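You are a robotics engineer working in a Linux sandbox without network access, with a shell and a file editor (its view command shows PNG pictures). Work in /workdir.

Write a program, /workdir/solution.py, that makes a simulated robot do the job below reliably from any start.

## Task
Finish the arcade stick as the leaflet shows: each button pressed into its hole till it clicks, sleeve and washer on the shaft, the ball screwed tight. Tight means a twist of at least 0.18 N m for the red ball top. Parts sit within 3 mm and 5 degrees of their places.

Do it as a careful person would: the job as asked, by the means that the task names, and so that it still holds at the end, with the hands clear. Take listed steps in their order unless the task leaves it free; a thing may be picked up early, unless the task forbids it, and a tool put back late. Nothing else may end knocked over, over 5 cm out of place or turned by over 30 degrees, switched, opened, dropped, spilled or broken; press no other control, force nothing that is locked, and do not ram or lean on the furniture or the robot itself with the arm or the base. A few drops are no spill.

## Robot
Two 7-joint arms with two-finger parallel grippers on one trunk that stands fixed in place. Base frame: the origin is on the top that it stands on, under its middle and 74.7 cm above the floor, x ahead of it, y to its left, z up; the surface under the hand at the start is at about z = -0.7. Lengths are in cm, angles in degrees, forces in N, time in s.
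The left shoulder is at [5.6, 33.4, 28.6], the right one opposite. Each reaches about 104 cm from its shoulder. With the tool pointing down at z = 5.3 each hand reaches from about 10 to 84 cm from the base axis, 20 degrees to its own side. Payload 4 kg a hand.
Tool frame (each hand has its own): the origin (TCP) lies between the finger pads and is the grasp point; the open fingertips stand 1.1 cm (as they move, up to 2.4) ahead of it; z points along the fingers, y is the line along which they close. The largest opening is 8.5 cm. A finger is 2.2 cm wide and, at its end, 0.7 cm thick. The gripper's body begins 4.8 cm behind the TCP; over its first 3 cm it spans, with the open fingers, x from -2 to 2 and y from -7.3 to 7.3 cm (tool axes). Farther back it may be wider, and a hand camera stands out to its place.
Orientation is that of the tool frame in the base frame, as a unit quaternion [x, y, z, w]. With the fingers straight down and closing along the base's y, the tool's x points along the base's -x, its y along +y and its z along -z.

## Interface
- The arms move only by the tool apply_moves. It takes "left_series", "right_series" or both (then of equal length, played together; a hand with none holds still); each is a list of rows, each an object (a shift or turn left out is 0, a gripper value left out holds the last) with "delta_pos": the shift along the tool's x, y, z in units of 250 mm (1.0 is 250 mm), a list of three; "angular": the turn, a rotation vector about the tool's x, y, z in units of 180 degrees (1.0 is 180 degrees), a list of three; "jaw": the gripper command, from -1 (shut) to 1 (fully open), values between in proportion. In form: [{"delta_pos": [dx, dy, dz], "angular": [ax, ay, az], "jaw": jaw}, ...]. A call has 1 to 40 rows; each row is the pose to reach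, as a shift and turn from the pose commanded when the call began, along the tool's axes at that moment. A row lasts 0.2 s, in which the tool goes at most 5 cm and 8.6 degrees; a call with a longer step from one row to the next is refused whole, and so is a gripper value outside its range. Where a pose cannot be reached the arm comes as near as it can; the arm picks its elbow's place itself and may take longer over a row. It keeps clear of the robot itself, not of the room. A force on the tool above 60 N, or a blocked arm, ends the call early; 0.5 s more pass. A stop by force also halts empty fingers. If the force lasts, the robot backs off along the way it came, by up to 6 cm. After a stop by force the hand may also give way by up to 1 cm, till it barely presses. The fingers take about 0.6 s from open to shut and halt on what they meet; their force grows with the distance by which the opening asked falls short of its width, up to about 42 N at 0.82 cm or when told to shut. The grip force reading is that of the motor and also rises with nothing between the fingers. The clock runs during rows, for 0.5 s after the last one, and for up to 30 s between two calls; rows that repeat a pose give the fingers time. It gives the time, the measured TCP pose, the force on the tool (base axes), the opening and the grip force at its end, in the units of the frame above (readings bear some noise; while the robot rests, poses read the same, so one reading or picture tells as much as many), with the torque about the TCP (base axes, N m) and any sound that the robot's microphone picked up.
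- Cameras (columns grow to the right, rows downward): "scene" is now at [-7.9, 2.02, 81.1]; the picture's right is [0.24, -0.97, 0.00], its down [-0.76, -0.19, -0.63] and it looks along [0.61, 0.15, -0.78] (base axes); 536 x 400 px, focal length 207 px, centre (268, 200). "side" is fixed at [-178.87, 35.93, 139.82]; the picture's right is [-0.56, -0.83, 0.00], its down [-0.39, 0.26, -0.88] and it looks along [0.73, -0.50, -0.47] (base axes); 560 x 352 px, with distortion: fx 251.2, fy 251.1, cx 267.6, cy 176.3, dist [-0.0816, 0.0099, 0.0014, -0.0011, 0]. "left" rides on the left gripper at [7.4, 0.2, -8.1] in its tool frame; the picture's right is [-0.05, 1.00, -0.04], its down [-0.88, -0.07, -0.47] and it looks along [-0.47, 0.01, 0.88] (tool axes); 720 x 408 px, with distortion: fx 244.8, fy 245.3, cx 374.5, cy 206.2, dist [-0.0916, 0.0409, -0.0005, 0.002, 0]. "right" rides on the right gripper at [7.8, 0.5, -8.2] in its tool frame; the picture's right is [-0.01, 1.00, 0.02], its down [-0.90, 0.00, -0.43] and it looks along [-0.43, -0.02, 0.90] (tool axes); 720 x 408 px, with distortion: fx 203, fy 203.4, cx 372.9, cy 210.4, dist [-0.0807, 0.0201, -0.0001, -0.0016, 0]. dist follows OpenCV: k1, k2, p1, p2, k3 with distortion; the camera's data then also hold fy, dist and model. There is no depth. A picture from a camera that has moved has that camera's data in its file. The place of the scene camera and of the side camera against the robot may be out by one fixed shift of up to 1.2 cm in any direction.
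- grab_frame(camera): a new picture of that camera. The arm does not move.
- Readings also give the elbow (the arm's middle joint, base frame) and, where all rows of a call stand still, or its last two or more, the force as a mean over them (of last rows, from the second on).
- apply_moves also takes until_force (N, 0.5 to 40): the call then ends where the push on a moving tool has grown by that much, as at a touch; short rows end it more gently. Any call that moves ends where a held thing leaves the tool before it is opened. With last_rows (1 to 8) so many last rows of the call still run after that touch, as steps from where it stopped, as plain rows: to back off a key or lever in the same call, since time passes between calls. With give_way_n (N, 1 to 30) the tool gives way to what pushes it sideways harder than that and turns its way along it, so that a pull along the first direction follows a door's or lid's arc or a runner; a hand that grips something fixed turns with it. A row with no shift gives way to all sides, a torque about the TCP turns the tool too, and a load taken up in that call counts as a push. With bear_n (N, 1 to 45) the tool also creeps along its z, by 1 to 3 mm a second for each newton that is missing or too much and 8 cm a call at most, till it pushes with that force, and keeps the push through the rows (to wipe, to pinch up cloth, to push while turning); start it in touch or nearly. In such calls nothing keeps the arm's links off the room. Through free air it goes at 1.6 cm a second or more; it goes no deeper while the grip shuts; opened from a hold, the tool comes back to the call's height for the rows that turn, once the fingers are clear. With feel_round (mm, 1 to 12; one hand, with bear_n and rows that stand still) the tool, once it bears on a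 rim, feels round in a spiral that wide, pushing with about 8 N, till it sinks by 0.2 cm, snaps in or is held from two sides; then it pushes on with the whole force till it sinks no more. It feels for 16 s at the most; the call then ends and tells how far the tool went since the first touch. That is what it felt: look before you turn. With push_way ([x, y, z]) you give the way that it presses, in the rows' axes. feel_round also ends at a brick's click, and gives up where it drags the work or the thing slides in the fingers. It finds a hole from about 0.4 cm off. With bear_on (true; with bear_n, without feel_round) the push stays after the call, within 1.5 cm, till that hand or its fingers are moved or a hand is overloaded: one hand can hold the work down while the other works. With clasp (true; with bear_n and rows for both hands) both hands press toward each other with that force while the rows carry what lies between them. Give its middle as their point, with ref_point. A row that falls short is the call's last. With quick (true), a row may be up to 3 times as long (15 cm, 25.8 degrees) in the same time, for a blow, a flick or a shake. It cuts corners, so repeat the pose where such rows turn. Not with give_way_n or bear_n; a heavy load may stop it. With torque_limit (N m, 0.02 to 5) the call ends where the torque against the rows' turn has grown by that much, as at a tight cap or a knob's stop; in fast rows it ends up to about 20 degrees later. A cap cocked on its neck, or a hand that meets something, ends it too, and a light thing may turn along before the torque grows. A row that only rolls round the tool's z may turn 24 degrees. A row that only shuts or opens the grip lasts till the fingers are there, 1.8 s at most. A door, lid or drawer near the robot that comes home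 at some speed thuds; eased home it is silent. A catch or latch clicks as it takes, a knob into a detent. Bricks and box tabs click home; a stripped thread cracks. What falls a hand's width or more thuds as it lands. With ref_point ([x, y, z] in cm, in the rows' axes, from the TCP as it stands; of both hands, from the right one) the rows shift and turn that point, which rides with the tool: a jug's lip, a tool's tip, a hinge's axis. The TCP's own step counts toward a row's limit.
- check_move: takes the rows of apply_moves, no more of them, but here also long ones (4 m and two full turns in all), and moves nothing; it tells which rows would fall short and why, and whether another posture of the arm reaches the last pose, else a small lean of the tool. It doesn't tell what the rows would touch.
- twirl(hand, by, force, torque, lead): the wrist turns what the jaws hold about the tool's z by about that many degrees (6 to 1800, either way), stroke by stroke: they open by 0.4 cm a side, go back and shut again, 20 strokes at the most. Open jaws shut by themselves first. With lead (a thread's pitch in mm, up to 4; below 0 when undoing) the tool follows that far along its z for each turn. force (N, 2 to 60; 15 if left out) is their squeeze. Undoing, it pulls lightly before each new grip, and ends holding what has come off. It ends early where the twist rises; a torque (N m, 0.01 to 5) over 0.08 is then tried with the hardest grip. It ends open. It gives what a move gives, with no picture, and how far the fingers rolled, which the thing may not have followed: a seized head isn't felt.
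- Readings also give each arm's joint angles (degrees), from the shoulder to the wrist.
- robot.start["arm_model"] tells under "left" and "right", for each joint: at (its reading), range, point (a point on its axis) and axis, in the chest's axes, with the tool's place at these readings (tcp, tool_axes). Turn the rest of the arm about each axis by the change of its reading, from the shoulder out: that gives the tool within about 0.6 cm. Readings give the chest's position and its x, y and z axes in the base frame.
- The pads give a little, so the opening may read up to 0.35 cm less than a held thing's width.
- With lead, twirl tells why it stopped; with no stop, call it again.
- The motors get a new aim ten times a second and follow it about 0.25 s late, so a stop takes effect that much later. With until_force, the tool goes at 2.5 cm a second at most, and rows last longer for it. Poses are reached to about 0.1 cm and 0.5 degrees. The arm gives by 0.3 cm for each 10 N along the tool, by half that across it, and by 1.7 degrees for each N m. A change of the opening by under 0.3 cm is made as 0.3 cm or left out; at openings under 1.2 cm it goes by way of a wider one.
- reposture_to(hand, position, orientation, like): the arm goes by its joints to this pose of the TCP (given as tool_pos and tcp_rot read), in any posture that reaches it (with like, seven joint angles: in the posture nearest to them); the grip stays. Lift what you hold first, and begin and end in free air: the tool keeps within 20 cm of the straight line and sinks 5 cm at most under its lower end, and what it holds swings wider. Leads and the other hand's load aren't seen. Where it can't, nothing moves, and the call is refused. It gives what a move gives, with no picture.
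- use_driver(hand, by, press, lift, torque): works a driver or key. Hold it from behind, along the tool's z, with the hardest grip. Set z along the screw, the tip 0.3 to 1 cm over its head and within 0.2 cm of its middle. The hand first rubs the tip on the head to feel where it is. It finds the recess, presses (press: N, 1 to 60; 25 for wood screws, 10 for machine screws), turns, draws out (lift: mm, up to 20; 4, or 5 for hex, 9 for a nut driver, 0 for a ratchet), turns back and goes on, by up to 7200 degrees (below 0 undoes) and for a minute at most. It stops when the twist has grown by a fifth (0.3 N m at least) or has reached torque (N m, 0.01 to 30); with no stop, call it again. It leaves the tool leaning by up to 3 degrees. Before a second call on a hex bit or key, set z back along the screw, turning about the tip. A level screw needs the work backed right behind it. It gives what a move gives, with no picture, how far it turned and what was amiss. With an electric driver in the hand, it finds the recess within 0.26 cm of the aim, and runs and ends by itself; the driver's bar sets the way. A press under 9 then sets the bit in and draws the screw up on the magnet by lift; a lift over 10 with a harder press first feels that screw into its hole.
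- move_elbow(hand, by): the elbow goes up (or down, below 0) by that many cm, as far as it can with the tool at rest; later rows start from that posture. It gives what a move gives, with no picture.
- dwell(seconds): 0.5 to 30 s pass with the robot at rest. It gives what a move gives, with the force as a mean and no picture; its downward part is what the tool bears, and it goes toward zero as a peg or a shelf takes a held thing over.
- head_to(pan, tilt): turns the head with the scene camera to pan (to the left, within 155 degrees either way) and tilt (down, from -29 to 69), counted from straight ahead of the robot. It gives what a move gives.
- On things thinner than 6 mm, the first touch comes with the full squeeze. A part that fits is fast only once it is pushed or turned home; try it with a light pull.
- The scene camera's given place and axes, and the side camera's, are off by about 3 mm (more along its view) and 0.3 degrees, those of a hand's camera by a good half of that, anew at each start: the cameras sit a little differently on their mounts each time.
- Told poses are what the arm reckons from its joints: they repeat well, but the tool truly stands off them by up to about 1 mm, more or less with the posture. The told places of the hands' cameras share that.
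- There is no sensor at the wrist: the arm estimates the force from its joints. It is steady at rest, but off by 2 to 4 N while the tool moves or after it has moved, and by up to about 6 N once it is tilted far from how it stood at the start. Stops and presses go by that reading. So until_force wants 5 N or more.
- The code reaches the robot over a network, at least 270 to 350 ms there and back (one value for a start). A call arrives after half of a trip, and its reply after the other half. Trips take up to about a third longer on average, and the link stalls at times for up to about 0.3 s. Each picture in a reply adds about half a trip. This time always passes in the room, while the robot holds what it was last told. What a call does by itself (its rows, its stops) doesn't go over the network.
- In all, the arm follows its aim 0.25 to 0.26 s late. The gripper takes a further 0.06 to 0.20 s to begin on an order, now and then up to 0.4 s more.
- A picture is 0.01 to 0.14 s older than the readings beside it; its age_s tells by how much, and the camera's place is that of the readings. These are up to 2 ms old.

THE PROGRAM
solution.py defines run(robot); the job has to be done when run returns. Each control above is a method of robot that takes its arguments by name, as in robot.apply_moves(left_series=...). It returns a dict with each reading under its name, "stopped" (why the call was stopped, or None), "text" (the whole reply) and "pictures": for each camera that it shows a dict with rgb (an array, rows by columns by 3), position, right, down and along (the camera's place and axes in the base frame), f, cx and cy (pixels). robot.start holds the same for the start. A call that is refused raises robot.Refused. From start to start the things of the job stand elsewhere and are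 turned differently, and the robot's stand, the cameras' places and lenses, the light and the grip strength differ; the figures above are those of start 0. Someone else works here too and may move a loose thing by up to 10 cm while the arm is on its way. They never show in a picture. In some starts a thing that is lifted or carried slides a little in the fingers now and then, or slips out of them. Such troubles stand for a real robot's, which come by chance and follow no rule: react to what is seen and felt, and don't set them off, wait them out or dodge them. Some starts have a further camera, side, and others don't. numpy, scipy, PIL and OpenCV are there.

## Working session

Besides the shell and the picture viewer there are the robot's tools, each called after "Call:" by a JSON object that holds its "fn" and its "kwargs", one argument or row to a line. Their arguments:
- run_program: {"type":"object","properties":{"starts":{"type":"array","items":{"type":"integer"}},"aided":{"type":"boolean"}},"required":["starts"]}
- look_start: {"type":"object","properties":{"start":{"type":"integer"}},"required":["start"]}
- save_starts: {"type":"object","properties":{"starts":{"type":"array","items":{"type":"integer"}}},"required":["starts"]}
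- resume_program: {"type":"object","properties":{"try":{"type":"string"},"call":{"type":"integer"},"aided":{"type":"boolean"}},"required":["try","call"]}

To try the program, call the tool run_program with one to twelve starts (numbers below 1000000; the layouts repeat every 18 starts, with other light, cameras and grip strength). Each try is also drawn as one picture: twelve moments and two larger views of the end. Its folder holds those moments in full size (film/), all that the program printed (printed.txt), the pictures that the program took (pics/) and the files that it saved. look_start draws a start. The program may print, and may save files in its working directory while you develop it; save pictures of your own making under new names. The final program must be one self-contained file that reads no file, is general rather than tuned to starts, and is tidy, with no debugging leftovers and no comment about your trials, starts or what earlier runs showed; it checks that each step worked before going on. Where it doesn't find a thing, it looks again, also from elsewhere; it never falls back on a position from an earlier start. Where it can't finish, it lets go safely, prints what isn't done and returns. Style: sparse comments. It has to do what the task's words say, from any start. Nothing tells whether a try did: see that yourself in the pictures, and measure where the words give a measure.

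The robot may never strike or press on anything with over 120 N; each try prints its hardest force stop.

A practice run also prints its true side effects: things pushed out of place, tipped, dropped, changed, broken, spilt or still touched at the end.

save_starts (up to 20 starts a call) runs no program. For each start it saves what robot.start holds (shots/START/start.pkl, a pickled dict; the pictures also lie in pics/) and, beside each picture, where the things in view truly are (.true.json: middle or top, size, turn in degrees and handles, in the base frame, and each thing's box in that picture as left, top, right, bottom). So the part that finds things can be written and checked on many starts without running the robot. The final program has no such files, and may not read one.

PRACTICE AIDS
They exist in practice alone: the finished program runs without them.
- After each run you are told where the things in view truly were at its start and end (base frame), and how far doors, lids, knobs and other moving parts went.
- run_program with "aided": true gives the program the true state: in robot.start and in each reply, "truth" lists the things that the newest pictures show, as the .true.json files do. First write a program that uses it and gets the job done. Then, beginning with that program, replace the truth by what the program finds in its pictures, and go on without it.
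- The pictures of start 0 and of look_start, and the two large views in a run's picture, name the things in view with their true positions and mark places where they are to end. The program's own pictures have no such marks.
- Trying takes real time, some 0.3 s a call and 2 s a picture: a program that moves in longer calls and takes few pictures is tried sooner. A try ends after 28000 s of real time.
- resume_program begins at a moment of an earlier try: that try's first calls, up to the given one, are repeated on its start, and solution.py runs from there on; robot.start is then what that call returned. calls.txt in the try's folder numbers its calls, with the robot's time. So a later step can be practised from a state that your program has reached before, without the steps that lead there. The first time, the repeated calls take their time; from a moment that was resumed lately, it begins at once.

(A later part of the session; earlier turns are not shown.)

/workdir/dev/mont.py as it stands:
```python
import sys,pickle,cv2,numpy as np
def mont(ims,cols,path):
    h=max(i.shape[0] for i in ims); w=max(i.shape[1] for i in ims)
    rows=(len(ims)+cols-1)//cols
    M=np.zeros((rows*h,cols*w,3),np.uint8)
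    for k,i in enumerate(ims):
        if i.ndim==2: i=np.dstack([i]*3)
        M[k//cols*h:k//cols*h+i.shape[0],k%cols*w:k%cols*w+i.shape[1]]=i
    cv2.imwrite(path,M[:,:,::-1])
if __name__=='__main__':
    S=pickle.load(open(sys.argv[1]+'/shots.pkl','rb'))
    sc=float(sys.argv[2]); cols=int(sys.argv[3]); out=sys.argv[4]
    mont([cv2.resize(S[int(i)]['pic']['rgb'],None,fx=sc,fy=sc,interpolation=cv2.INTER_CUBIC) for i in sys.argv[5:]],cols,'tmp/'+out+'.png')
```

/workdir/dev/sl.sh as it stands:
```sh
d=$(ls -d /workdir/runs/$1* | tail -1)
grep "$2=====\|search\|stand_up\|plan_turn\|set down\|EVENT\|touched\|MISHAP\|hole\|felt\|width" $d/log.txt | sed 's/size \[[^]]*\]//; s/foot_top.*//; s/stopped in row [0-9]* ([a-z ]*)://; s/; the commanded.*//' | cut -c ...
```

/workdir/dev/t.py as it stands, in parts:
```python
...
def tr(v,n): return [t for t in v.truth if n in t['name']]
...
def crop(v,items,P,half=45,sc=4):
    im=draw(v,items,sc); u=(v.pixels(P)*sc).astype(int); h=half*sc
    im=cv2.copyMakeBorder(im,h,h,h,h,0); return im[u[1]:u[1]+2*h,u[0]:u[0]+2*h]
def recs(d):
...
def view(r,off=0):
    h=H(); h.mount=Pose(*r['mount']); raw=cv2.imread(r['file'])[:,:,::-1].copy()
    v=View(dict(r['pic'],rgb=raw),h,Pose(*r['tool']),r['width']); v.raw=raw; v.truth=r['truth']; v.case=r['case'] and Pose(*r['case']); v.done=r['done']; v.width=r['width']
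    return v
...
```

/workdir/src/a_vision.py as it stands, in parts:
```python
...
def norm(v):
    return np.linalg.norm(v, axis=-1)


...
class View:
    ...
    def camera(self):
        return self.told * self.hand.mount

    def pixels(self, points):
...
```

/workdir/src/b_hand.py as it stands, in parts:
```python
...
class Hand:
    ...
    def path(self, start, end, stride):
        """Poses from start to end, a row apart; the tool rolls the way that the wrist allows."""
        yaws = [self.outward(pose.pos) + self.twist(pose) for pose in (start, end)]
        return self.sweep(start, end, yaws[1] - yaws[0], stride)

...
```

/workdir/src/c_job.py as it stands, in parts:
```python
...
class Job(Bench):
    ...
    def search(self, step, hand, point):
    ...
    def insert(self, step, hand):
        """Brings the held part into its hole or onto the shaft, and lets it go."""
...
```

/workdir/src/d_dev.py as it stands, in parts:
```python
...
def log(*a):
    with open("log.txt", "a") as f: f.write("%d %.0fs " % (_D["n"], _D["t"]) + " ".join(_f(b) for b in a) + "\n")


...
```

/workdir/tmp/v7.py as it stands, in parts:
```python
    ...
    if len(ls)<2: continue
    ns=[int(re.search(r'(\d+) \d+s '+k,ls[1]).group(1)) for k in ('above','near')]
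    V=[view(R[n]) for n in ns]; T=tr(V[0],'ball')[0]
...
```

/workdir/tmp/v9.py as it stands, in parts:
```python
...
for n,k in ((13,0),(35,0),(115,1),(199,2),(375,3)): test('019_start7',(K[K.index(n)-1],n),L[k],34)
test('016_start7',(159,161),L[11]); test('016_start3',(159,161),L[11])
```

```bash
cd /workdir && awk '$1>=88 && $1<=160' runs/020_start7/log.txt | sed 's/size \[[^]]*\]//; s/stopped in row [0-9]* ([a-z ]*)://; s/; the commanded.*//' | grep -v "track_case\|rivals\|candid" | cut -c1-150; cat > tmp/v8.py <<'E'
import sys; sys.path.insert(0,'dev')
from t import *
R=recs('runs/020_start7'); ims=[]
K=sorted(R); print([k for k in K if 56<k<140])
for n,name,h in [(k,'sleeve',50) for k in K if 58<k<=64]+[(k,'sleeve',50) for k in K if 90<k<=94][-1:]+[(k,'washer',75) for k in K if 117<k<=140][:4]:
    v=view(R[n]); c=np.array(tr(v,name)[0]['centre']); ims.append(cv2.resize(crop(v,[],c,h,4),(360,360)))
cv2.imwrite('tmp/o.png',np.vstack([np.hstack(ims[:4]),np.hstack(ims[4:8])])[:,:,::-1])
E
python3 tmp/v8.py
```

```text
88 1773s stand_up [[0.82 [59.92 -8.15 3.55] 0.00]] TRUTH-est [0.01 -0.12 -0.07]  tilt 180 foot_top_z [3.60 7.00]
88 1773s plan right 0.00 twist 0.00 z [0.00 0.00 -1.00] gap 3.78 9.00 strain 0.00
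91 1778s above [[0.86 [59.93 -8.12 3.54]]]
91 1778s plan right 0.00 twist 0.00 z [0.00 0.00 -1.00] gap 3.81 9.00 strain 0.00
93 1781s near [59.92 -8.16 3.54] [-0.01 -0.04 -0.01] [0.81 0.82] TRUTH-est [-0.02 0.06 0.06]  tilt 180 foot_top_z [3.60 7.00]
97 1786s held [0.00 0.00 3.85] slide 0.15 0.44 0.61 TRUTH-est [0.02 -0.01 -0.16]  tilt 180 foot_top_z [3.60 7.00]
101 1792s held [0.00 0.00 3.85] slide 0.15 0.40 0.56 TRUTH-est [0.01 0.05 -0.07]  tilt 180 foot_top_z [9.60 12.90]
103 1800s inserted 0.34 0.04 [1.40 0.70 0.00]
106 1803s in_place 0.55 [-0.01 0.01 0.03] black TRUTH-est [-0.05 0.07 -0.07]  tilt 180 foot_top_z [3.60 7.00]
106 1803s ===== washer
111 1816s search [[0.76 [58.03 4.49 -0.85] 0.00]]
111 1816s plan left 0.00 twist 0.00 z [0.00 0.00 -1.00] gap 1.00 9.00 strain 0.00
113 1826s above [[0.98 [58.05 4.57 -0.94]]]
113 1826s plan left 0.09 twist -35.00 z [0.00 0.00 -1.00] gap 1.01 1.05 strain 0.00
115 1828s near [58.05 4.58 -0.95] [0.00 0.01 -0.01] [0.98 0.98] TRUTH-est [-0.05 -0.08 0.10]  tilt 0 foot_top_z [-0.90 -0.60]
117 1833s touched -0.24 [-0.80 0.70 1.40]
120 1836s held [0.06 0.00 2.31] slide 0.00 0.77 0.77 TRUTH-est [-0.01 -0.11 -0.02]  tilt 1 foot_top_z [-0.90 -0.50]
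124 1842s held [0.06 0.00 2.31] slide 0.00 0.48 0.48 TRUTH-est [-0.00 -0.06 0.01]  tilt 1 foot_top_z [9.60 10.00]
127 1847s seek_case [45.61 -5.38 3.67] 0.51
127 1847s seek_case [45.61 -5.38 3.67] 0.51
127 1847s seek_case [45.61 -5.38 3.67] 0.51
129 1851s seek_case [45.62 -5.38 3.67] 0.52
129 1851s seek_case [45.62 -5.38 3.67] 0.52
129 1851s seek_case [45.62 -5.38 3.67] 0.52
131 1857s seek_case [45.63 -5.37 3.67] 0.58
133 1862s held [0.06 0.00 2.31] slide 0.00 0.36 0.36 TRUTH-est [-0.01 -0.07 0.02]  tilt 3 foot_top_z [9.50 10.10]
136 1866s seek_case [45.61 -5.38 3.67] 0.52
136 1866s seek_case [45.61 -5.38 3.67] 0.52
136 1866s seek_case [45.61 -5.38 3.67] 0.52
138 1870s seek_case [45.63 -5.40 3.67] 0.51
138 1870s seek_case [45.63 -5.40 3.67] 0.51
138 1870s seek_case [45.62 -5.40 3.67] 0.51
140 1876s seek_case [45.61 -5.37 3.67] 0.59
142 1881s held [0.06 0.00 2.31] slide 0.00 0.38 0.38 TRUTH-est [-0.08 -0.13 -0.02]  tilt 3 foot_top_z [9.50 10.10]
145 1885s seek_case [45.61 -5.38 3.67] 0.51
145 1885s seek_case [45.61 -5.38 3.67] 0.51
145 1885s seek_case [45.61 -5.38 3.67] 0.51
147 1889s seek_case [45.60 -5.37 3.67] 0.51
147 1889s seek_case [45.60 -5.37 3.67] 0.51
147 1889s seek_case [45.60 -5.37 3.67] 0.51
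149 1895s seek_case [45.61 -5.36 3.67] 0.59
151 1900s held [0.06 0.00 2.31] slide 0.00 0.35 0.35 TRUTH-est [-0.05 -0.11 -0.10]  tilt 4 foot_top_z [9.50 10.10]
154 1904s seek_case [45.62 -5.37 3.67] 0.51
154 1904s seek_case [45.62 -5.37 3.67] 0.51
154 1904s seek_case [45.62 -5.37 3.67] 0.51
156 1908s seek_case [45.62 -5.39 3.67] 0.52
156 1908s seek_case [45.62 -5.39 3.67] 0.52
156 1908s seek_case [45.53 -5.49 3.67] 0.29
158 1914s seek_case [45.60 -5.35 3.67] 0.59
159 1919s MISHAP it would not go in
[60, 62, 64, 72, 84, 86, 88, 91, 93, 97, 101, 106, 109, 111, 113, 115, 120, 124, 127, 129, 131, 133, 136, 138]
```

View /workdir/tmp/o.png

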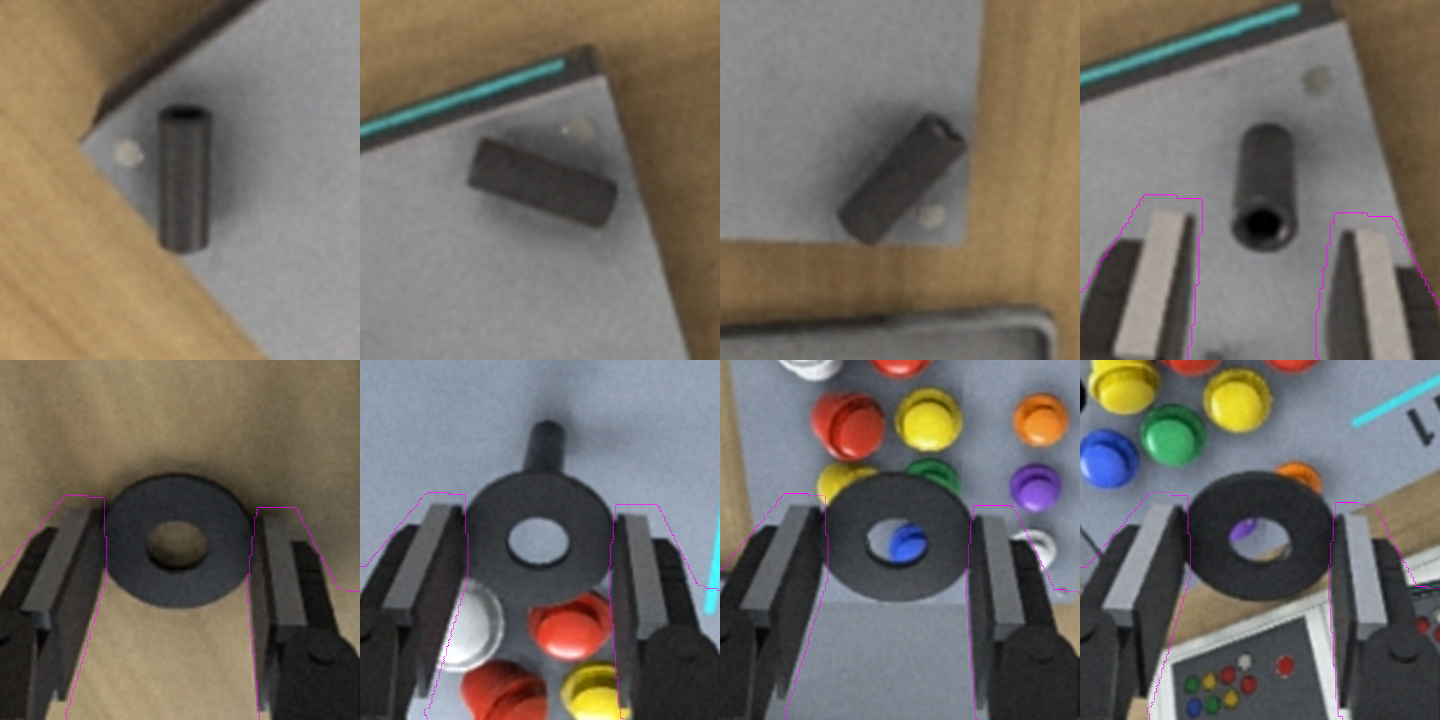

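```bash
cd /workdir && cat > tmp/v8.py <<'E'
import sys,re; sys.path.insert(0,'dev')
from t import *
ims=[]
def add(d,n):
    R=recs('runs/'+d); v=view(R[n]); t=tr(v,'sleeve')[0]; c=np.array(t['centre'])
    half=int(norm(v.pixels(c+2.0*v.camera.rot[:,0])-v.pixels(c)))
    im=cv2.resize(crop(v,[],c,half,6),(290,290)); im=(255*(im/255.)**.6).astype(np.uint8); cv2.putText(im,'%s %d t%d'%(d[-3:],n,t['tilt']),(2,14),0,.5,(255,0,0)); ims.append(im)
for n in (60,62,72,93,97): add('020_start7',n)
for d in ('016_start7','017_start22','017_start31'):
    ls=re.split('===== (scatter )?sleeve',open('runs/'+d+'/log.txt').read())[-1]
    for k in ('near','held'): add(d,int(re.search(r'(\d+) \d+s '+k,ls).group(1)))
cv2.imwrite('tmp/o.png',np.vstack([np.hstack(ims[:5]),np.hstack(ims[5:10])])[:,:,::-1])
E
python3 tmp/v8.py
```

```text
(no output)
```

View /workdir/tmp/o.png

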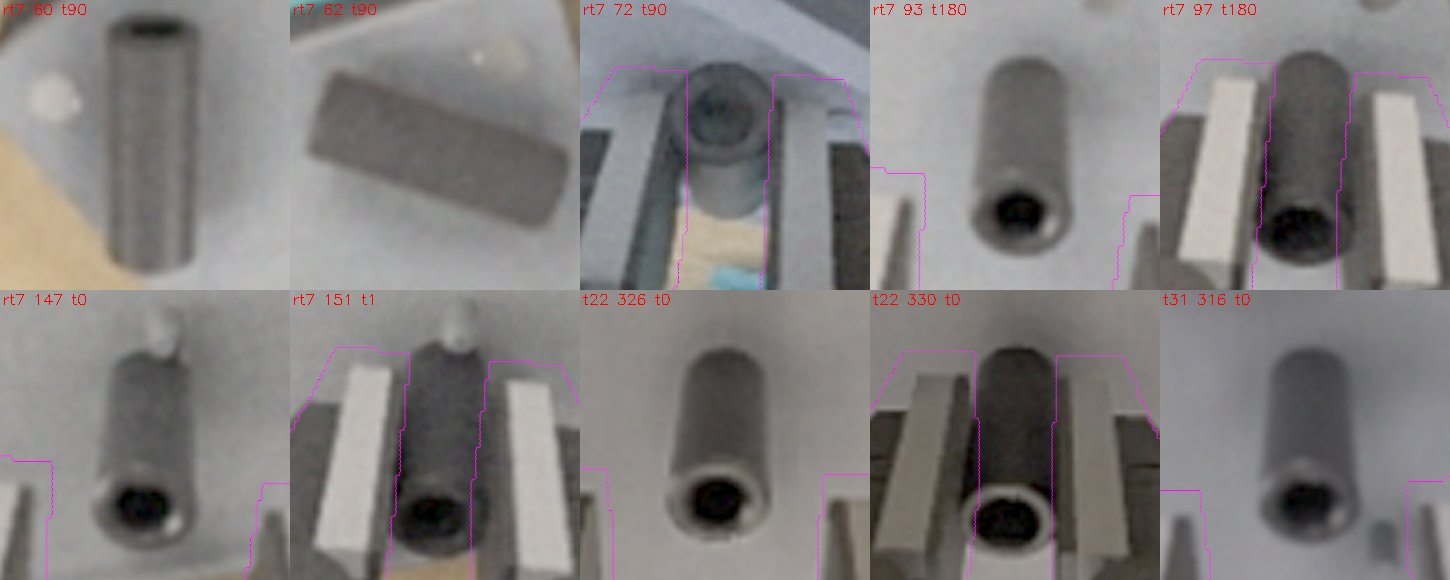

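```bash
cd /workdir && ls && wc -l src/*.py && cat src/a_vision.py
```

```text
dev
pics
runs
shots
solution.py
src
src_v1
src_v2
start0
tmp
  565 src/a_vision.py
  220 src/b_hand.py
  762 src/c_job.py
   60 src/d_dev.py
 1607 total
"""Finishes the arcade stick: buttons, sleeve, washer and ball top. Lengths are in cm."""
import itertools
from collections import namedtuple
from functools import lru_cache

import cv2
import numpy as np
from scipy.spatial.transform import Rotation

X, Y, Z = np.eye(3)

# A part is a stack of cylinders (radius, bottom, top) above its foot.
LARGE = ((1.36, 0, 0.6), (1.46, 0.6, 2.0), (1.7, 2.0, 2.3), (1.25, 2.3, 3.05))
SMALL = ((1.06, 0, 0.6), (1.16, 0.6, 2.0), (1.4, 2.0, 2.3), (0.95, 2.3, 3.05))
SLEEVE = ((0.62, 0, 3.4),)
SLEEVE_BORE = 0.38
WASHER = ((1.9, 0, 0.3),)
BALL = ((1.75, 0, 3.3),)
BALL_MIDDLE = 1.55
# The tilts in degrees at which parts may come to rest, and the most that counts as upright.
TOPPLED = {LARGE: (82,), SMALL: (82,), SLEEVE: (90,), WASHER: (20,), BALL: ()}
UPRIGHT = 10
HUES = dict(red=357, orange=21, yellow=48, green=130, teal=178, blue=221, purple=265)

# The case's frame lies in the middle of its panel, with the stick toward -x.
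CASE_HALF = np.array([15.0, 9.5])
CASE_HEIGHT = 4.5
BAR = ((-13.05, 4.55), (-1.6, 5.04))
SHAFT = (-9.2, -1.8)
SHAFT_TOP = 4.3
BARE_SPOTS = ((-4.5, 2.6), (-12.0, 2.7), (-12.0, -6.5), (-6.0, -6.8))
# Between four fitted buttons the ball cannot roll.
NEST = (4.8, -1.55)

Step = namedtuple("Step", "name shape colour place seat")
LEAFLET = [
    Step("small orange button", SMALL, "orange", (2.8, 6.4), -2.0),
    Step("small purple button", SMALL, "purple", (6.8, 6.4), -2.0),
    Step("small white button", SMALL, "white", (10.8, 6.4), -2.0),
    Step("upper red button", LARGE, "red", (-1.2, -0.8), -2.0),
    Step("upper yellow button", LARGE, "yellow", (2.8, 0.6), -2.0),
    Step("upper green button", LARGE, "green", (6.8, 0.6), -2.0),
    Step("upper blue button", LARGE, "blue", (10.8, 0.0), -2.0),
    Step("lower white button", LARGE, "white", (-1.2, -5.1), -2.0),
    Step("lower red button", LARGE, "red", (2.8, -3.7), -2.0),
    Step("lower yellow button", LARGE, "yellow", (6.8, -3.7), -2.0),
    Step("lower green button", LARGE, "green", (10.8, -4.3), -2.0),
    Step("sleeve", SLEEVE, "black", SHAFT, 0.0),
    Step("washer", WASHER, "black", SHAFT, 0.0),
    Step("ball top", BALL, "red", SHAFT, 3.4),
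]
BUTTONS = LEAFLET[:11]


def norm(v):
    return np.linalg.norm(v, axis=-1)


def unit(v):
    return v / np.maximum(norm(v), 1e-9)[..., None]


def turn(axis, degrees):
    return Rotation.from_rotvec(np.asarray(axis, float) * degrees, degrees=True).as_matrix()


def rotvec(matrix):
    return Rotation.from_matrix(matrix).as_rotvec(degrees=True)


def wrap(degrees):
    return (degrees + 180) % 360 - 180


def bearing(v):
    return np.degrees(np.arctan2(v[1], v[0]))


def fingertip(width):
    """How far the fingertips stand ahead of the TCP at this opening."""
    return np.sqrt(5.7 ** 2 - (width / 2 - 0.65) ** 2) - 3.3


class Pose:
    def __init__(self, pos=(0, 0, 0), rot=np.eye(3)):
        self.pos, self.rot = np.array(pos, float), np.array(rot, float)

    def __call__(self, points):
        return np.asarray(points, float) @ self.rot.T + self.pos

    def __mul__(self, other):
        return Pose(self(other.pos), self.rot @ other.rot)

    def __add__(self, shift):
        return Pose(self.pos + shift, self.rot)

    def inverse(self):
        return Pose(-self.pos @ self.rot, self.rot.T)


def tilt_of(rot):
    return np.degrees(np.arccos(np.clip(rot[2, 2], -1, 1)))


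def middle_of(shape, pose):
    return pose((BALL_MIDDLE if shape is BALL else shape[-1][2] / 2) * Z)


def underside(shape, pose):
    """The height of a part's lowest point."""
    if shape is BALL:
        return middle_of(BALL, pose)[2] - BALL[0][0]
    sine = norm(pose.rot[:2, 2])
    return min(pose(end * Z)[2] - radius * sine for radius, *ends in shape for end in ends)


def resting(shape, point, yaw, tilt):
    """The pose of a part that rests over this point of a floor, with its top tilted toward that bearing."""
    pose = Pose(rot=turn(Z, yaw) @ turn(Y, tilt))
    return pose + (point - [*middle_of(shape, pose)[:2], underside(shape, pose)])


def ball_pose(middle, hole):
    pose = Pose(rot=turn(Z, bearing(-hole)) @ turn(Y, np.degrees(np.arccos(-hole[2]))))
    return pose + (middle - middle_of(BALL, pose))


def beyond(case, points):
    """The level distance of points from the case; below 0 over it."""
    over = np.abs(case.inverse()(points)[..., :2]) - CASE_HALF
    return norm(np.maximum(over, 0)) + np.minimum(over.max(-1), 0)


def tone(rgb, colour):
    """A level that is higher on a thing of this colour than around it."""
    r, g, b = rgb[..., 0], rgb[..., 1], rgb[..., 2]
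    top = np.maximum(np.maximum(r, g), b)
    if colour == "lit":
        return 1.5 * np.log(top + 60)
    if colour == "white":
        return np.log(np.minimum(np.minimum(r, g), b) + 60)
    if colour == "black":
        return -1.5 * np.log(top / 2 + (r + g + b) / 6 + 60)
    u, v = (r - (g + b) / 2) / (top + 25), 0.866 * (g - b) / (top + 25)
    cos, sin = float(np.cos(np.radians(HUES[colour]))), float(np.sin(np.radians(HUES[colour])))
    along, across = u * cos + v * sin, np.abs(v * cos - u * sin)
    return 1.5 * np.maximum(along - 1.5 * np.maximum(across - 0.3 * along, 0), -0.1)


class View:
    """A picture from a hand's camera. The hand's mount corrects the camera's told pose."""

    def __init__(self, picture, hand, tool, width, case=None):
        self.rgb = cv2.GaussianBlur(np.asarray(picture["rgb"], np.float32), (0, 0), 0.7)
        u, _, vt = np.linalg.svd(np.array([picture[k] for k in ("right", "down", "along")], float))
        self.told = Pose(picture["position"], (u @ vt).T)
        self.focal = np.array([picture["f"], picture.get("fy", picture["f"])])
        self.centre = np.array([picture["cx"], picture["cy"]])
        self.dist = picture.get("dist", [0] * 5)
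        self.hand, self.tool, self.case = hand, tool, case
        self.clear = self.beside_gripper(width)

    @property
    def camera(self):
        return self.told * self.hand.mount

    def pixels(self, points):
        q = self.camera.inverse()(points)
        depth = np.maximum(q[..., 2], np.hypot(q[..., 0], q[..., 1]) / 2.6 + 1e-6)
        x, y = q[..., 0] / depth, q[..., 1] / depth
        k1, k2, p1, p2, k3 = self.dist
        r = x * x + y * y
        gain = 1 + r * (k1 + r * (k2 + r * k3))
        bent = [x * gain + 2 * p1 * x * y + p2 * (r + 2 * x * x), y * gain + p1 * (r + 2 * y * y) + 2 * p2 * x * y]
        return np.stack(bent, -1) * self.focal + self.centre

    def beside_gripper(self, width):
        clear = np.zeros(self.rgb.shape[:2], np.float32)
        clear[4:-4, 4:-4] = 1
        tip, half = fingertip(width), width / 2
        pad = [(1.1, half, tip), (1.1, half + 0.75, tip), (1.1, half, tip - 3.8), (1.4, half + 1.2, tip - 3.8)]
        link = [(2.0, half + 0.1, tip - 3.7), (2.0, half + 2.6, tip - 4.3), (2.0, 0.6, -9.5), (2.0, 6.5, -9.5)]
        palm = [(3.9, 0, -7.2), (3.9, 4.5, -7.2), (1.5, 0, -5.6), (1.5, 4.5, -5.6), (3.9, 0, -9.5), (3.9, 4.5, -9.5)]
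        for side, corners in itertools.product((-1, 1), (pad, link, palm)):
            box = np.array([(x * face, y * side, z) for x, y, z in corners for face in (-1, 1)])
            uv = self.pixels(self.tool(box))
            cv2.fillConvexPoly(clear, cv2.convexHull(np.round(uv).astype(np.int32)), 0)
        return cv2.erode(clear, np.ones((3, 3)))

    def sees(self, points):
        """Which of the points lie in the picture, hidden neither by the gripper nor by the case's panel."""
        shows, eye = sample(self.clear, self.pixels(points)) > 0.99, self.camera.pos
        if self.case and eye[2] > self.case.pos[2]:
            depth = np.maximum(self.case.pos[2] - 0.1 - points[..., 2:], 0)
            crossing = points + (eye - points) * depth / (depth + eye[2] - self.case.pos[2])
            shows &= (depth[..., 0] == 0) | (beyond(self.case, crossing) > 0)
        return shows

    def project(self, points, tangents):
        """Pixels of edge points, and their outward normals in the picture."""
        uv = self.pixels(points)
        way = unit(self.pixels(points + 0.01 * tangents) - uv)
        return uv, np.stack([-way[..., 1], way[..., 0]], -1)

    @lru_cache(maxsize=12)
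    def slopes(self, colour):
        level = cv2.GaussianBlur(tone(self.rgb, colour), (0, 0), 0.8) / 8
        return np.dstack([cv2.Sobel(level, cv2.CV_32F, 1, 0), cv2.Sobel(level, cv2.CV_32F, 0, 1), self.clear])

    def agreement(self, uv, normals, colour):
        """How well, from 0 to 1, an edge of that colour runs through each pixel, and which of them show."""
        got = sample(self.slopes(colour), uv)
        size, shows = norm(got[..., :2]), got[..., 2] > 0.99
        inward = np.maximum(-(got[..., :2] * normals).sum(-1), 0) / (size + 1e-9)
        faint = 0.012 if colour == "black" else 0.025
        return inward ** 6 * size ** 2 / (size ** 2 + faint ** 2) * shows, shows

    def match(self, points, tangents, colour, reach):
        """Seeks the edge across each point: gives its offset (px), a weight, and pixels per cm of shift."""
        uv, normals = self.project(points, tangents)
        rate = np.stack([((self.pixels(points + 0.01 * e) - uv) * normals).sum(-1) for e in (X, Y, Z)], -1) * 100
        span = np.maximum(reach * norm(rate), 1.5)
        count = int(2 * min(span.max(), 30)) + 4
        offsets = np.arange(-count, count + 1) / 2
        lines = uv[:, None] + offsets[:, None] * normals[:, None]
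        along = normals[:, None, ::-1] * (1, -1)
        rgb = sum(sample(self.rgb, lines + k * along) for k in (-1, 0, 1)) / 3
        level, shows = tone(rgb, colour), sample(self.clear, lines) > 0.99
        step = norm(rgb[:, :-4] - rgb[:, 4:])
        before, middle, after, offsets = step[:, :-2], step[:, 1:-1], step[:, 2:], offsets[3:-3]
        peak = (middle > before) & (middle >= after) & shows[:, :-6] & shows[:, 6:]
        fall = np.maximum(level[:, 1:-5] - level[:, 5:-1], 0) * peak
        merit = fall * np.maximum(1 - (offsets / (span[:, None] + 1)) ** 2, 0)
        at = np.arange(len(uv)), merit.argmax(1)
        fine = (before[at] - after[at]) / np.minimum(before[at] + after[at] - 2 * middle[at], -1e-9) / 4
        strength = fall[at] * (merit[at] > 0)
        weight = strength ** 2 / (strength ** 2 + (0.3 * np.percentile(strength, 85) + 0.01) ** 2)
        return offsets[at[1]] + np.clip(fine, -0.5, 0.5), weight, rate


def sample(image, uv):
    flat = np.asarray(uv, np.float32).reshape(-1, 2)
    padded = np.zeros((len(flat) // 512 + 1, 512, 2), np.float32)
    padded.reshape(-1, 2)[:len(flat)] = flat
    got = cv2.remap(image, padded, None, cv2.INTER_LINEAR).reshape(-1, *image.shape[2:])
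    return got[:len(flat)].reshape(uv.shape[:-1] + image.shape[2:])


def circle(count):
    angles = (np.arange(count) + 0.5) * 2 * np.pi / count
    return np.stack([np.cos(angles), np.sin(angles), 0 * angles], -1)


def pierces(eye, points, cylinder):
    """Whether the rays from the eye through the points pass through an upright cylinder at the origin."""
    radius, bottom, top = cylinder
    rays = points - eye
    slope = rays[:, :2] / np.where(np.abs(rays[:, 2:]) < 1e-6, 1e-6, rays[:, 2:])
    start, run = eye[:2] + slope * (bottom - eye[2]), slope * (top - bottom)
    share = np.clip(-(start * run).sum(1) / ((run * run).sum(1) + 1e-12), 0, 1)
    return norm(start + share[:, None] * run) < radius


def outline(shape, eye):
    """A part's silhouette in its own frame: points, and tangents that run anticlockwise for the eye."""
    if shape is BALL:
        radius, way = shape[0][0], eye - BALL_MIDDLE * Z
        sine, ahead = radius / norm(way), unit(way)
        side = unit(np.cross(ahead, X if abs(ahead[0]) < 0.9 else Y))
        normals = circle(48) @ [side, np.cross(ahead, side), ahead] * np.sqrt(1 - sine ** 2) + sine * ahead
        points = BALL_MIDDLE * Z + radius * normals
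        return points, unit(np.cross(eye - points, normals))
    found = []
    for cylinder in shape:
        radius, bottom, top = cylinder
        ring = circle(int(30 * radius) + 4)
        pieces = []
        for height, face in ((bottom, -1), (top, 1)):
            points = radius * ring + height * Z
            wall, lid = ((eye - points) * ring).sum(1), (eye[2] - height) * face
            normals = ring * abs(lid) + np.outer(np.abs(wall), face * Z)
            pieces.append(np.hstack([points, normals])[wall * lid < 0])
        if norm(eye[:2]) > radius:
            count = int((top - bottom) * norm(eye[:2]) / norm(eye) / 0.2)
            opening = np.degrees(np.arccos(radius / norm(eye[:2])))
            for side in (-1, 1):
                normal = turn(Z, bearing(eye) + side * opening)[:, 0]
                heights = np.linspace(bottom, top, count + 2)[1:-1]
                pieces.append(np.hstack([radius * normal + np.outer(heights, Z), np.tile(normal, (count, 1))]))
        piece = np.vstack(pieces)
        for other in shape:
            if other is not cylinder:
                piece = piece[~pierces(eye, piece[:, :3] + 0.06 * unit(piece[:, 3:]), other)]
        found.append(piece)
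    found = np.vstack(found)
    return found[:, :3], unit(np.cross(eye - found[:, :3], found[:, 3:]))


def rims(shape, eye):
    """The near rims of a button's flange and cap, where a lit top meets a shaded wall."""
    points, tangents = [], []
    for radius, bottom, top in shape[-2:]:
        ring = circle(int(30 * radius) + 4)
        rim = radius * ring + top * Z
        near = ((unit(eye - rim) * ring).sum(1) > 0.17) & (eye[2] > top)
        points.append(rim[near])
        tangents.append(np.cross(Z, ring)[near])
    return np.vstack(points), np.vstack(tangents)


def silhouette(step):
    radius, _, top = step.shape[-1]
    shape = step.shape + ((0.55 * radius, top, top + 0.2),) if len(step.shape) > 1 else step.shape
    return lambda eye: [(*outline(shape, eye), step.colour)]


def part_edges(step):
    """The edges of an upright part."""
    if len(step.shape) > 1:
        return lambda eye: [(*outline(step.shape, eye), step.colour), (*rims(step.shape, eye), "lit")]
    if step.shape is SLEEVE:
        bore = circle(14) * SLEEVE_BORE + SLEEVE[0][2] * Z, np.cross(Z, circle(14)), "black"
        return lambda eye: [(*outline(step.shape, eye), step.colour)] + [bore] * bool(unit(eye)[2] > 0.6)
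    return silhouette(step)


def case_edges(fitted):
    """The edges that the case shows once these steps are done: open holes, fitted buttons and the teal bar."""
    def edges(eye):
        groups = []
        for step in BUTTONS:
            middle = np.array([*step.place, 0])
            if step in fitted:
                foot = middle + step.seat * Z
                for trace, colour in ((outline, step.colour), (rims, "lit")):
                    points, tangents = trace(step.shape[-2:], eye - foot)
                    groups.append((points + foot, tangents, colour, step))
            else:
                # Only a hole's near rim is sharp in any light; the far wall may be bright or dark.
                radius, ring = step.shape[1][0], circle(48)
                near = (unit(eye - middle - radius * ring) * ring).sum(1) > -0.04
                groups.append((middle + radius * ring[near], np.cross(Z, ring[near]), "black", step))
        (left, low), (right, high) = BAR
        points = [(x, y, 0) for y in (low, high) for x in np.linspace(left + 0.3, right - 0.3, 24)]
        points += [(x, (low + high) / 2, 0) for x in (left, right) for _ in range(3)]
        groups.append((np.array(points), np.repeat([X, -X, -Y, Y], [24, 24, 3, 3], axis=0), "teal", None))
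        points, tangents = (np.vstack([group[k] for group in groups]) for k in (0, 1))
        sizes = [len(group[0]) for group in groups]
        colours = np.repeat([group[2] for group in groups], sizes)
        hidden = np.zeros(len(points), bool)
        for step in fitted:
            foot = np.array([*step.place, step.seat])
            others = np.repeat([group[3] is not step for group in groups], sizes)
            for radius, bottom, top in step.shape[-2:]:
                hidden |= others & pierces(eye - foot, points - foot, (radius + 0.15, bottom, top))
        keeps = {colour: (colours == colour) & ~hidden for colour in sorted(set(colours))}
        return [(points[keep], tangents[keep], colour) for colour, keep in keeps.items()]
    return edges


def shown(view, edges, pose):
    """The model's edges in the base frame, as far as the picture shows them."""
    for points, tangents, colour in edges(pose.inverse()(view.camera.pos)):
        keep = view.sees(pose(points))
        if keep.any():
            yield pose(points[keep]), tangents[keep] @ pose.rot.T, colour


def support(view, edges, pose, least=0.5):
    """The share of the model's visible edges that the picture bears out, if at least so many are visible."""
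    marks = []
    for points, tangents, colour in shown(view, edges, pose):
        offset, weight, rate = view.match(points, tangents, colour, 0.15)
        close = np.exp(-(offset / (0.9 + 0.04 * norm(rate))) ** 2) * (weight > 0)
        marks.extend(close * np.sqrt(view.agreement(*view.project(points, tangents), colour)[0]))
    whole = sum(len(group[0]) for group in edges(pose.inverse()(view.camera.pos)))
    return sum(marks) / max(len(marks), least * whole)


def fit(views, edges, pose, spread, reaches=(0.4, 0.25, 0.12, 0.1), calibrate=False):
    """Moves a model onto the edges in the views. spread: how far it may be off (3 x cm, 3 x degrees)."""
    spread = np.maximum([*spread, *np.repeat([0.2, 0.25], 3) * calibrate, 0.4], 1e-5)
    total = np.zeros(13)
    for reach in reaches:
        rows = [np.zeros((0, 15))]
        for view in views:
            camera = view.camera
            for points, tangents, colour in shown(view, edges, pose):
                offset, weight, rate = view.match(points, tangents, colour, reach)
                swing, pan = (np.radians(np.cross(points - pivot.pos, rate)) for pivot in (pose, camera))
                rows.append(np.column_stack([rate, swing, -rate @ camera.rot, -pan @ camera.rot,
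                                             np.ones(len(rate)), offset, weight]))
        rows = np.vstack(rows)
        rates, offsets, weights = rows[:, :13] * spread, rows[:, 13], rows[:, 14]
        change = np.zeros(13)
        for scale in (4, 2, 1, 0.6, 0.6):
            trust = weights / (1 + ((offsets - rates @ change) / scale) ** 2) ** 2
            change = np.linalg.solve(rates.T * trust @ rates + np.eye(13), rates.T @ (trust * offsets) - total)
        total[:12] += change[:12]
        change *= spread
        pose = Pose(pose.pos + change[:3], turn(change[3:6], 1) @ pose.rot)
        if calibrate:
            views[0].hand.mount *= Pose(change[6:9], turn(change[9:12], 1))
    return pose


def spots(view, colour, radius, grid, pitch):
    """How much more of the colour lies within the radius of each grid point than around it."""
    uv = view.pixels(grid)
    shows = sample(view.clear, uv) * (unit(view.camera.pos - grid)[..., 2] > 0.45).astype(np.float32)
    level = tone(sample(view.rgb, uv), colour) * shows
    inner, outer = (cv2.GaussianBlur(level, (0, 0), k * radius / pitch)
                    / (cv2.GaussianBlur(shows, (0, 0), k * radius / pitch) + 1e-6) for k in (0.5, 1.1))
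    return (inner - outer) * (shows > 0.99)


def plane(middle, reach, pitch):
    line = np.arange(-round(reach / pitch), round(reach / pitch) + 1) * pitch
    return middle + line[:, None, None] * X + line[None, :, None] * Y


def spot_case(view, fitted, middle, reach):
    """The likeliest poses of the case, found by the pattern of its holes and buttons."""
    pitch, rim = 0.3, 50
    grid = plane(middle, reach + rim * pitch, pitch)
    marks = [(step.place, step.colour if step in fitted else "black") for step in BUTTONS]
    marks += [((x, (BAR[0][1] + BAR[1][1]) / 2), "teal") for x in np.linspace(BAR[0][0] + 1, BAR[1][0] - 1, 4)]
    maps = {colour: np.tanh(spots(view, colour, 0.7 if colour == "teal" else 1.5, grid, pitch) / 0.25)
            for colour in {colour for _, colour in marks}}
    size, found = len(grid) - 2 * rim, []
    for yaw in range(0, 360, 3):
        rot, score = turn(Z, yaw), 0
        for place, colour in marks:
            i, j = np.round(rot[:2, :2] @ place / pitch).astype(int) + rim
            score = score + maps[colour][i:i + size, j:j + size]
        i, j = np.unravel_index(score.argmax(), score.shape)
        found.append((score[i, j], Pose(grid[i + rim, j + rim], rot)))
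    return [pose for _, pose in sorted(found, key=lambda entry: -entry[0])[:3]]


def scan(views, edges, pose, reach, pitch):
    """Shifts a model level till it lines up best with the edges in the views. Gives a score and the pose."""
    shifts, score = plane(np.zeros(3), reach, pitch).reshape(-1, 3), 0
    for view in views:
        for points, tangents, colour in edges(pose.inverse()(view.camera.pos)):
            normals = view.project(pose(points), tangents @ pose.rot.T)[1]
            marks, shows = view.agreement(view.pixels(pose(points) + shifts[:, None]), normals, colour)
            score = score + marks.sum(1) / np.maximum(shows.sum(1), 0.6 * len(points) + 1e-9)
    return score.max(), pose + shifts[score.argmax()]


def colour_of(view, shape, pose):
    """The colour name, among those of parts of this shape, that fits what lies at the pose."""
    radius, _, top = shape[-1]
    ring = circle(24) * radius * (0.5 if shape in (LARGE, SMALL, BALL) else 0.75) + 0.9 * top * Z
    rgb = np.median(sample(view.rgb, view.pixels(pose(ring))), 0)
    hue, saturation, value = cv2.cvtColor(rgb[None, None] / 255, cv2.COLOR_RGB2HSV)[0, 0]
    if saturation < 0.3 or value < 0.2:
        return "white" if value > 0.45 else "black"
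    names = {step.colour for step in LEAFLET if step.shape is shape} & set(HUES)
    off, name = min([(abs(wrap(hue - HUES[name])), name) for name in names] + [(28, "other")])
    return name


def has_cap(view, pose):
    """Over 1 where a large button's bright cap stands out from its flange. The ball is shaded smoothly."""
    (radius, _, top), ring = LARGE[-1], circle(36)
    ring = ring[(unit(pose.inverse()(view.camera.pos) - radius * ring - top * Z) * ring).sum(1) > -0.1]
    rim = pose(radius * ring + top * Z)
    outward = unit(np.cross(np.cross(Z, ring) @ pose.rot.T, view.camera.pos - rim))
    lines = rim[:, None] + np.linspace(-0.6, 0.2, 9)[:, None] * outward[:, None]
    level = tone(sample(view.rgb, view.pixels(lines)), "lit")
    fall = level[:, :-3] - level[:, 3:]
    sudden = fall[:, 3:5].max(1) - 2 * np.maximum(fall[:, 0], 0)
    return (np.median(sudden) + np.percentile(fall[:, 3:].max(1), 30)) / 0.19


def covers(shape, eye, points, margin):
    """Whether the eye sees these points in line with a part, all in the part's frame."""
    if shape is BALL:
        return norm(np.cross(unit(points - eye), BALL_MIDDLE * Z - eye)) < shape[0][0] + margin
    return np.any([pierces(eye, points, np.add(cylinder, (margin, -margin, margin))) for cylinder in shape], 0)


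def clutter(view, middle, reach, parts):
    """Points at the height of the middle where the picture shows edges of other things than these parts."""
    grid = plane(middle, reach, 0.1)
    level = cv2.GaussianBlur(np.log(sample(view.rgb, view.pixels(grid)) + 40), (0, 0), 1)
    sharp = np.abs(level - cv2.GaussianBlur(level, (0, 0), 2)).mean(2)
    shows = view.sees(grid)
    for shape, pose in parts:
        local = pose.inverse()
        shows &= ~covers(shape, local(view.camera.pos), local(grid).reshape(-1, 3), 0.1).reshape(shows.shape)
    sharp *= cv2.erode(shows.astype(np.uint8), cv2.getStructuringElement(cv2.MORPH_ELLIPSE, (9, 9)))
    return grid[::3, ::3][cv2.dilate(sharp, np.ones((3, 3)))[::3, ::3] > 0.028]


def find_hole(views, middle):
    """The direction from the ball's middle to its hole; None if no view shows it."""
    ways = unit(np.random.default_rng(0).normal(size=(6000, 3)))
    side = unit(np.cross(ways, Z))
    around = circle(12) @ np.stack([side, np.cross(ways, side), ways], 1)
    inner, outer = (middle + 1.65 * unit(ways[:, None] + spread * around) for spread in (0.12, 0.45))
    total, weights = 0, 0.05
    for view in views:
        dark, bright = (np.log(sample(view.rgb, view.pixels(points))[..., 0] + 20) for points in (inner, outer))
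        facing_eye = (unit(view.camera.pos - inner.mean(1)) * ways).sum(1)
        weight = np.maximum(facing_eye - 0.2, 0) * view.sees(outer).all(1)
        total, weights = total + weight * (np.percentile(bright, 20, 1) - dark.mean(1)), weights + weight
    depth = total / weights
    log("hole", depth.max(), ways[depth.argmax()])  #D
    return ways[depth.argmax()] if depth.max() > 0.16 else None


def blobs(views, step, middle, reach):
    """The likeliest places of the step's part at the height of the middle, by its colour."""
    grid = plane(middle, reach, 0.25)
    level = np.min([spots(view, step.colour, max(step.shape)[0], grid, 0.25) for view in views], 0)
    peaks = (level == cv2.dilate(level, np.ones((7, 7)))) & (level > 0.01)
    return grid[peaks][np.argsort(-level[peaks])[:8 if step.colour in HUES else 48]]


def rating(views, edges, pose):
    return np.prod([support(view, edges, pose) for view in views]) ** (1 / len(views))


def distinct(shape, found):
    """The best of the (score, pose) pairs at each place."""
    found = sorted(found, key=lambda entry: -entry[0])
    places = np.array([middle_of(shape, pose)[:2] for _, pose in found])
    return [entry for k, entry in enumerate(found) if all(norm(places[:k] - places[k]) > 1.5)]


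def find_upright(views, step, middle, reach):
    """Upright parts of the step's kind that stand at about the height of the middle, as (score, pose)."""
    edges, found = part_edges(step), []
    for point in blobs(views, step, middle + (0.5 if step.shape is BALL else 0.75) * step.shape[-1][2] * Z, reach):
        pose = scan(views, edges, Pose([*point[:2], middle[2]]), 1.2, 0.15)[1]
        pose = fit(views, edges, pose, (1, 1, 0.4, 0, 0, 0), (0.35, 0.2, 0.1))
        score = rating(views, edges, pose)
        if score > 0.2 and colour_of(views[0], step.shape, pose) == step.colour:
            if step.colour == "red":
                capped = np.mean([has_cap(view, pose) for view in views]) > 1
                score *= 0.55 if capped == (step.shape is BALL) else 1
            found.append((score, pose))
    return distinct(step.shape, found)


def find_toppled(views, step, middle, reach):
    """Parts of the step's kind that lie or lean there, as (score, pose)."""
    def ends(eye):
        points, tangents, colour = edges(eye)[0]
        across = np.abs(tangents[:, 2]) < 0.7
        return [(points[across], tangents[across], colour)]
    edges, found = silhouette(step), []
    stances = [(yaw, tilt) for tilt in TOPPLED[step.shape] for yaw in range(0, 360, 24)]
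    for point in blobs(views, step, middle + min(max(step.shape)[0], 1.3) * Z, reach)[:24]:
        floor = np.array([*point[:2], middle[2]])
        scans = [scan(views, edges, resting(step.shape, floor, *stance), 1.0, 0.2) for stance in stances]
        for _, pose in sorted(scans, key=lambda entry: -entry[0])[:3]:
            pose = fit(views, edges, pose, (1, 1, 0.4, 4, 4, 15), (0.4, 0.25, 0.15, 0.1))
            if tilt_of(pose.rot) > UPRIGHT and colour_of(views[0], step.shape, pose) == step.colour:
                score = min(rating(views, edges, pose), rating(views, ends, pose) + 0.15)
                found.append((score - 0.1 * (tilt_of(pose.rot) < 45), pose))
    return distinct(step.shape, found)
```

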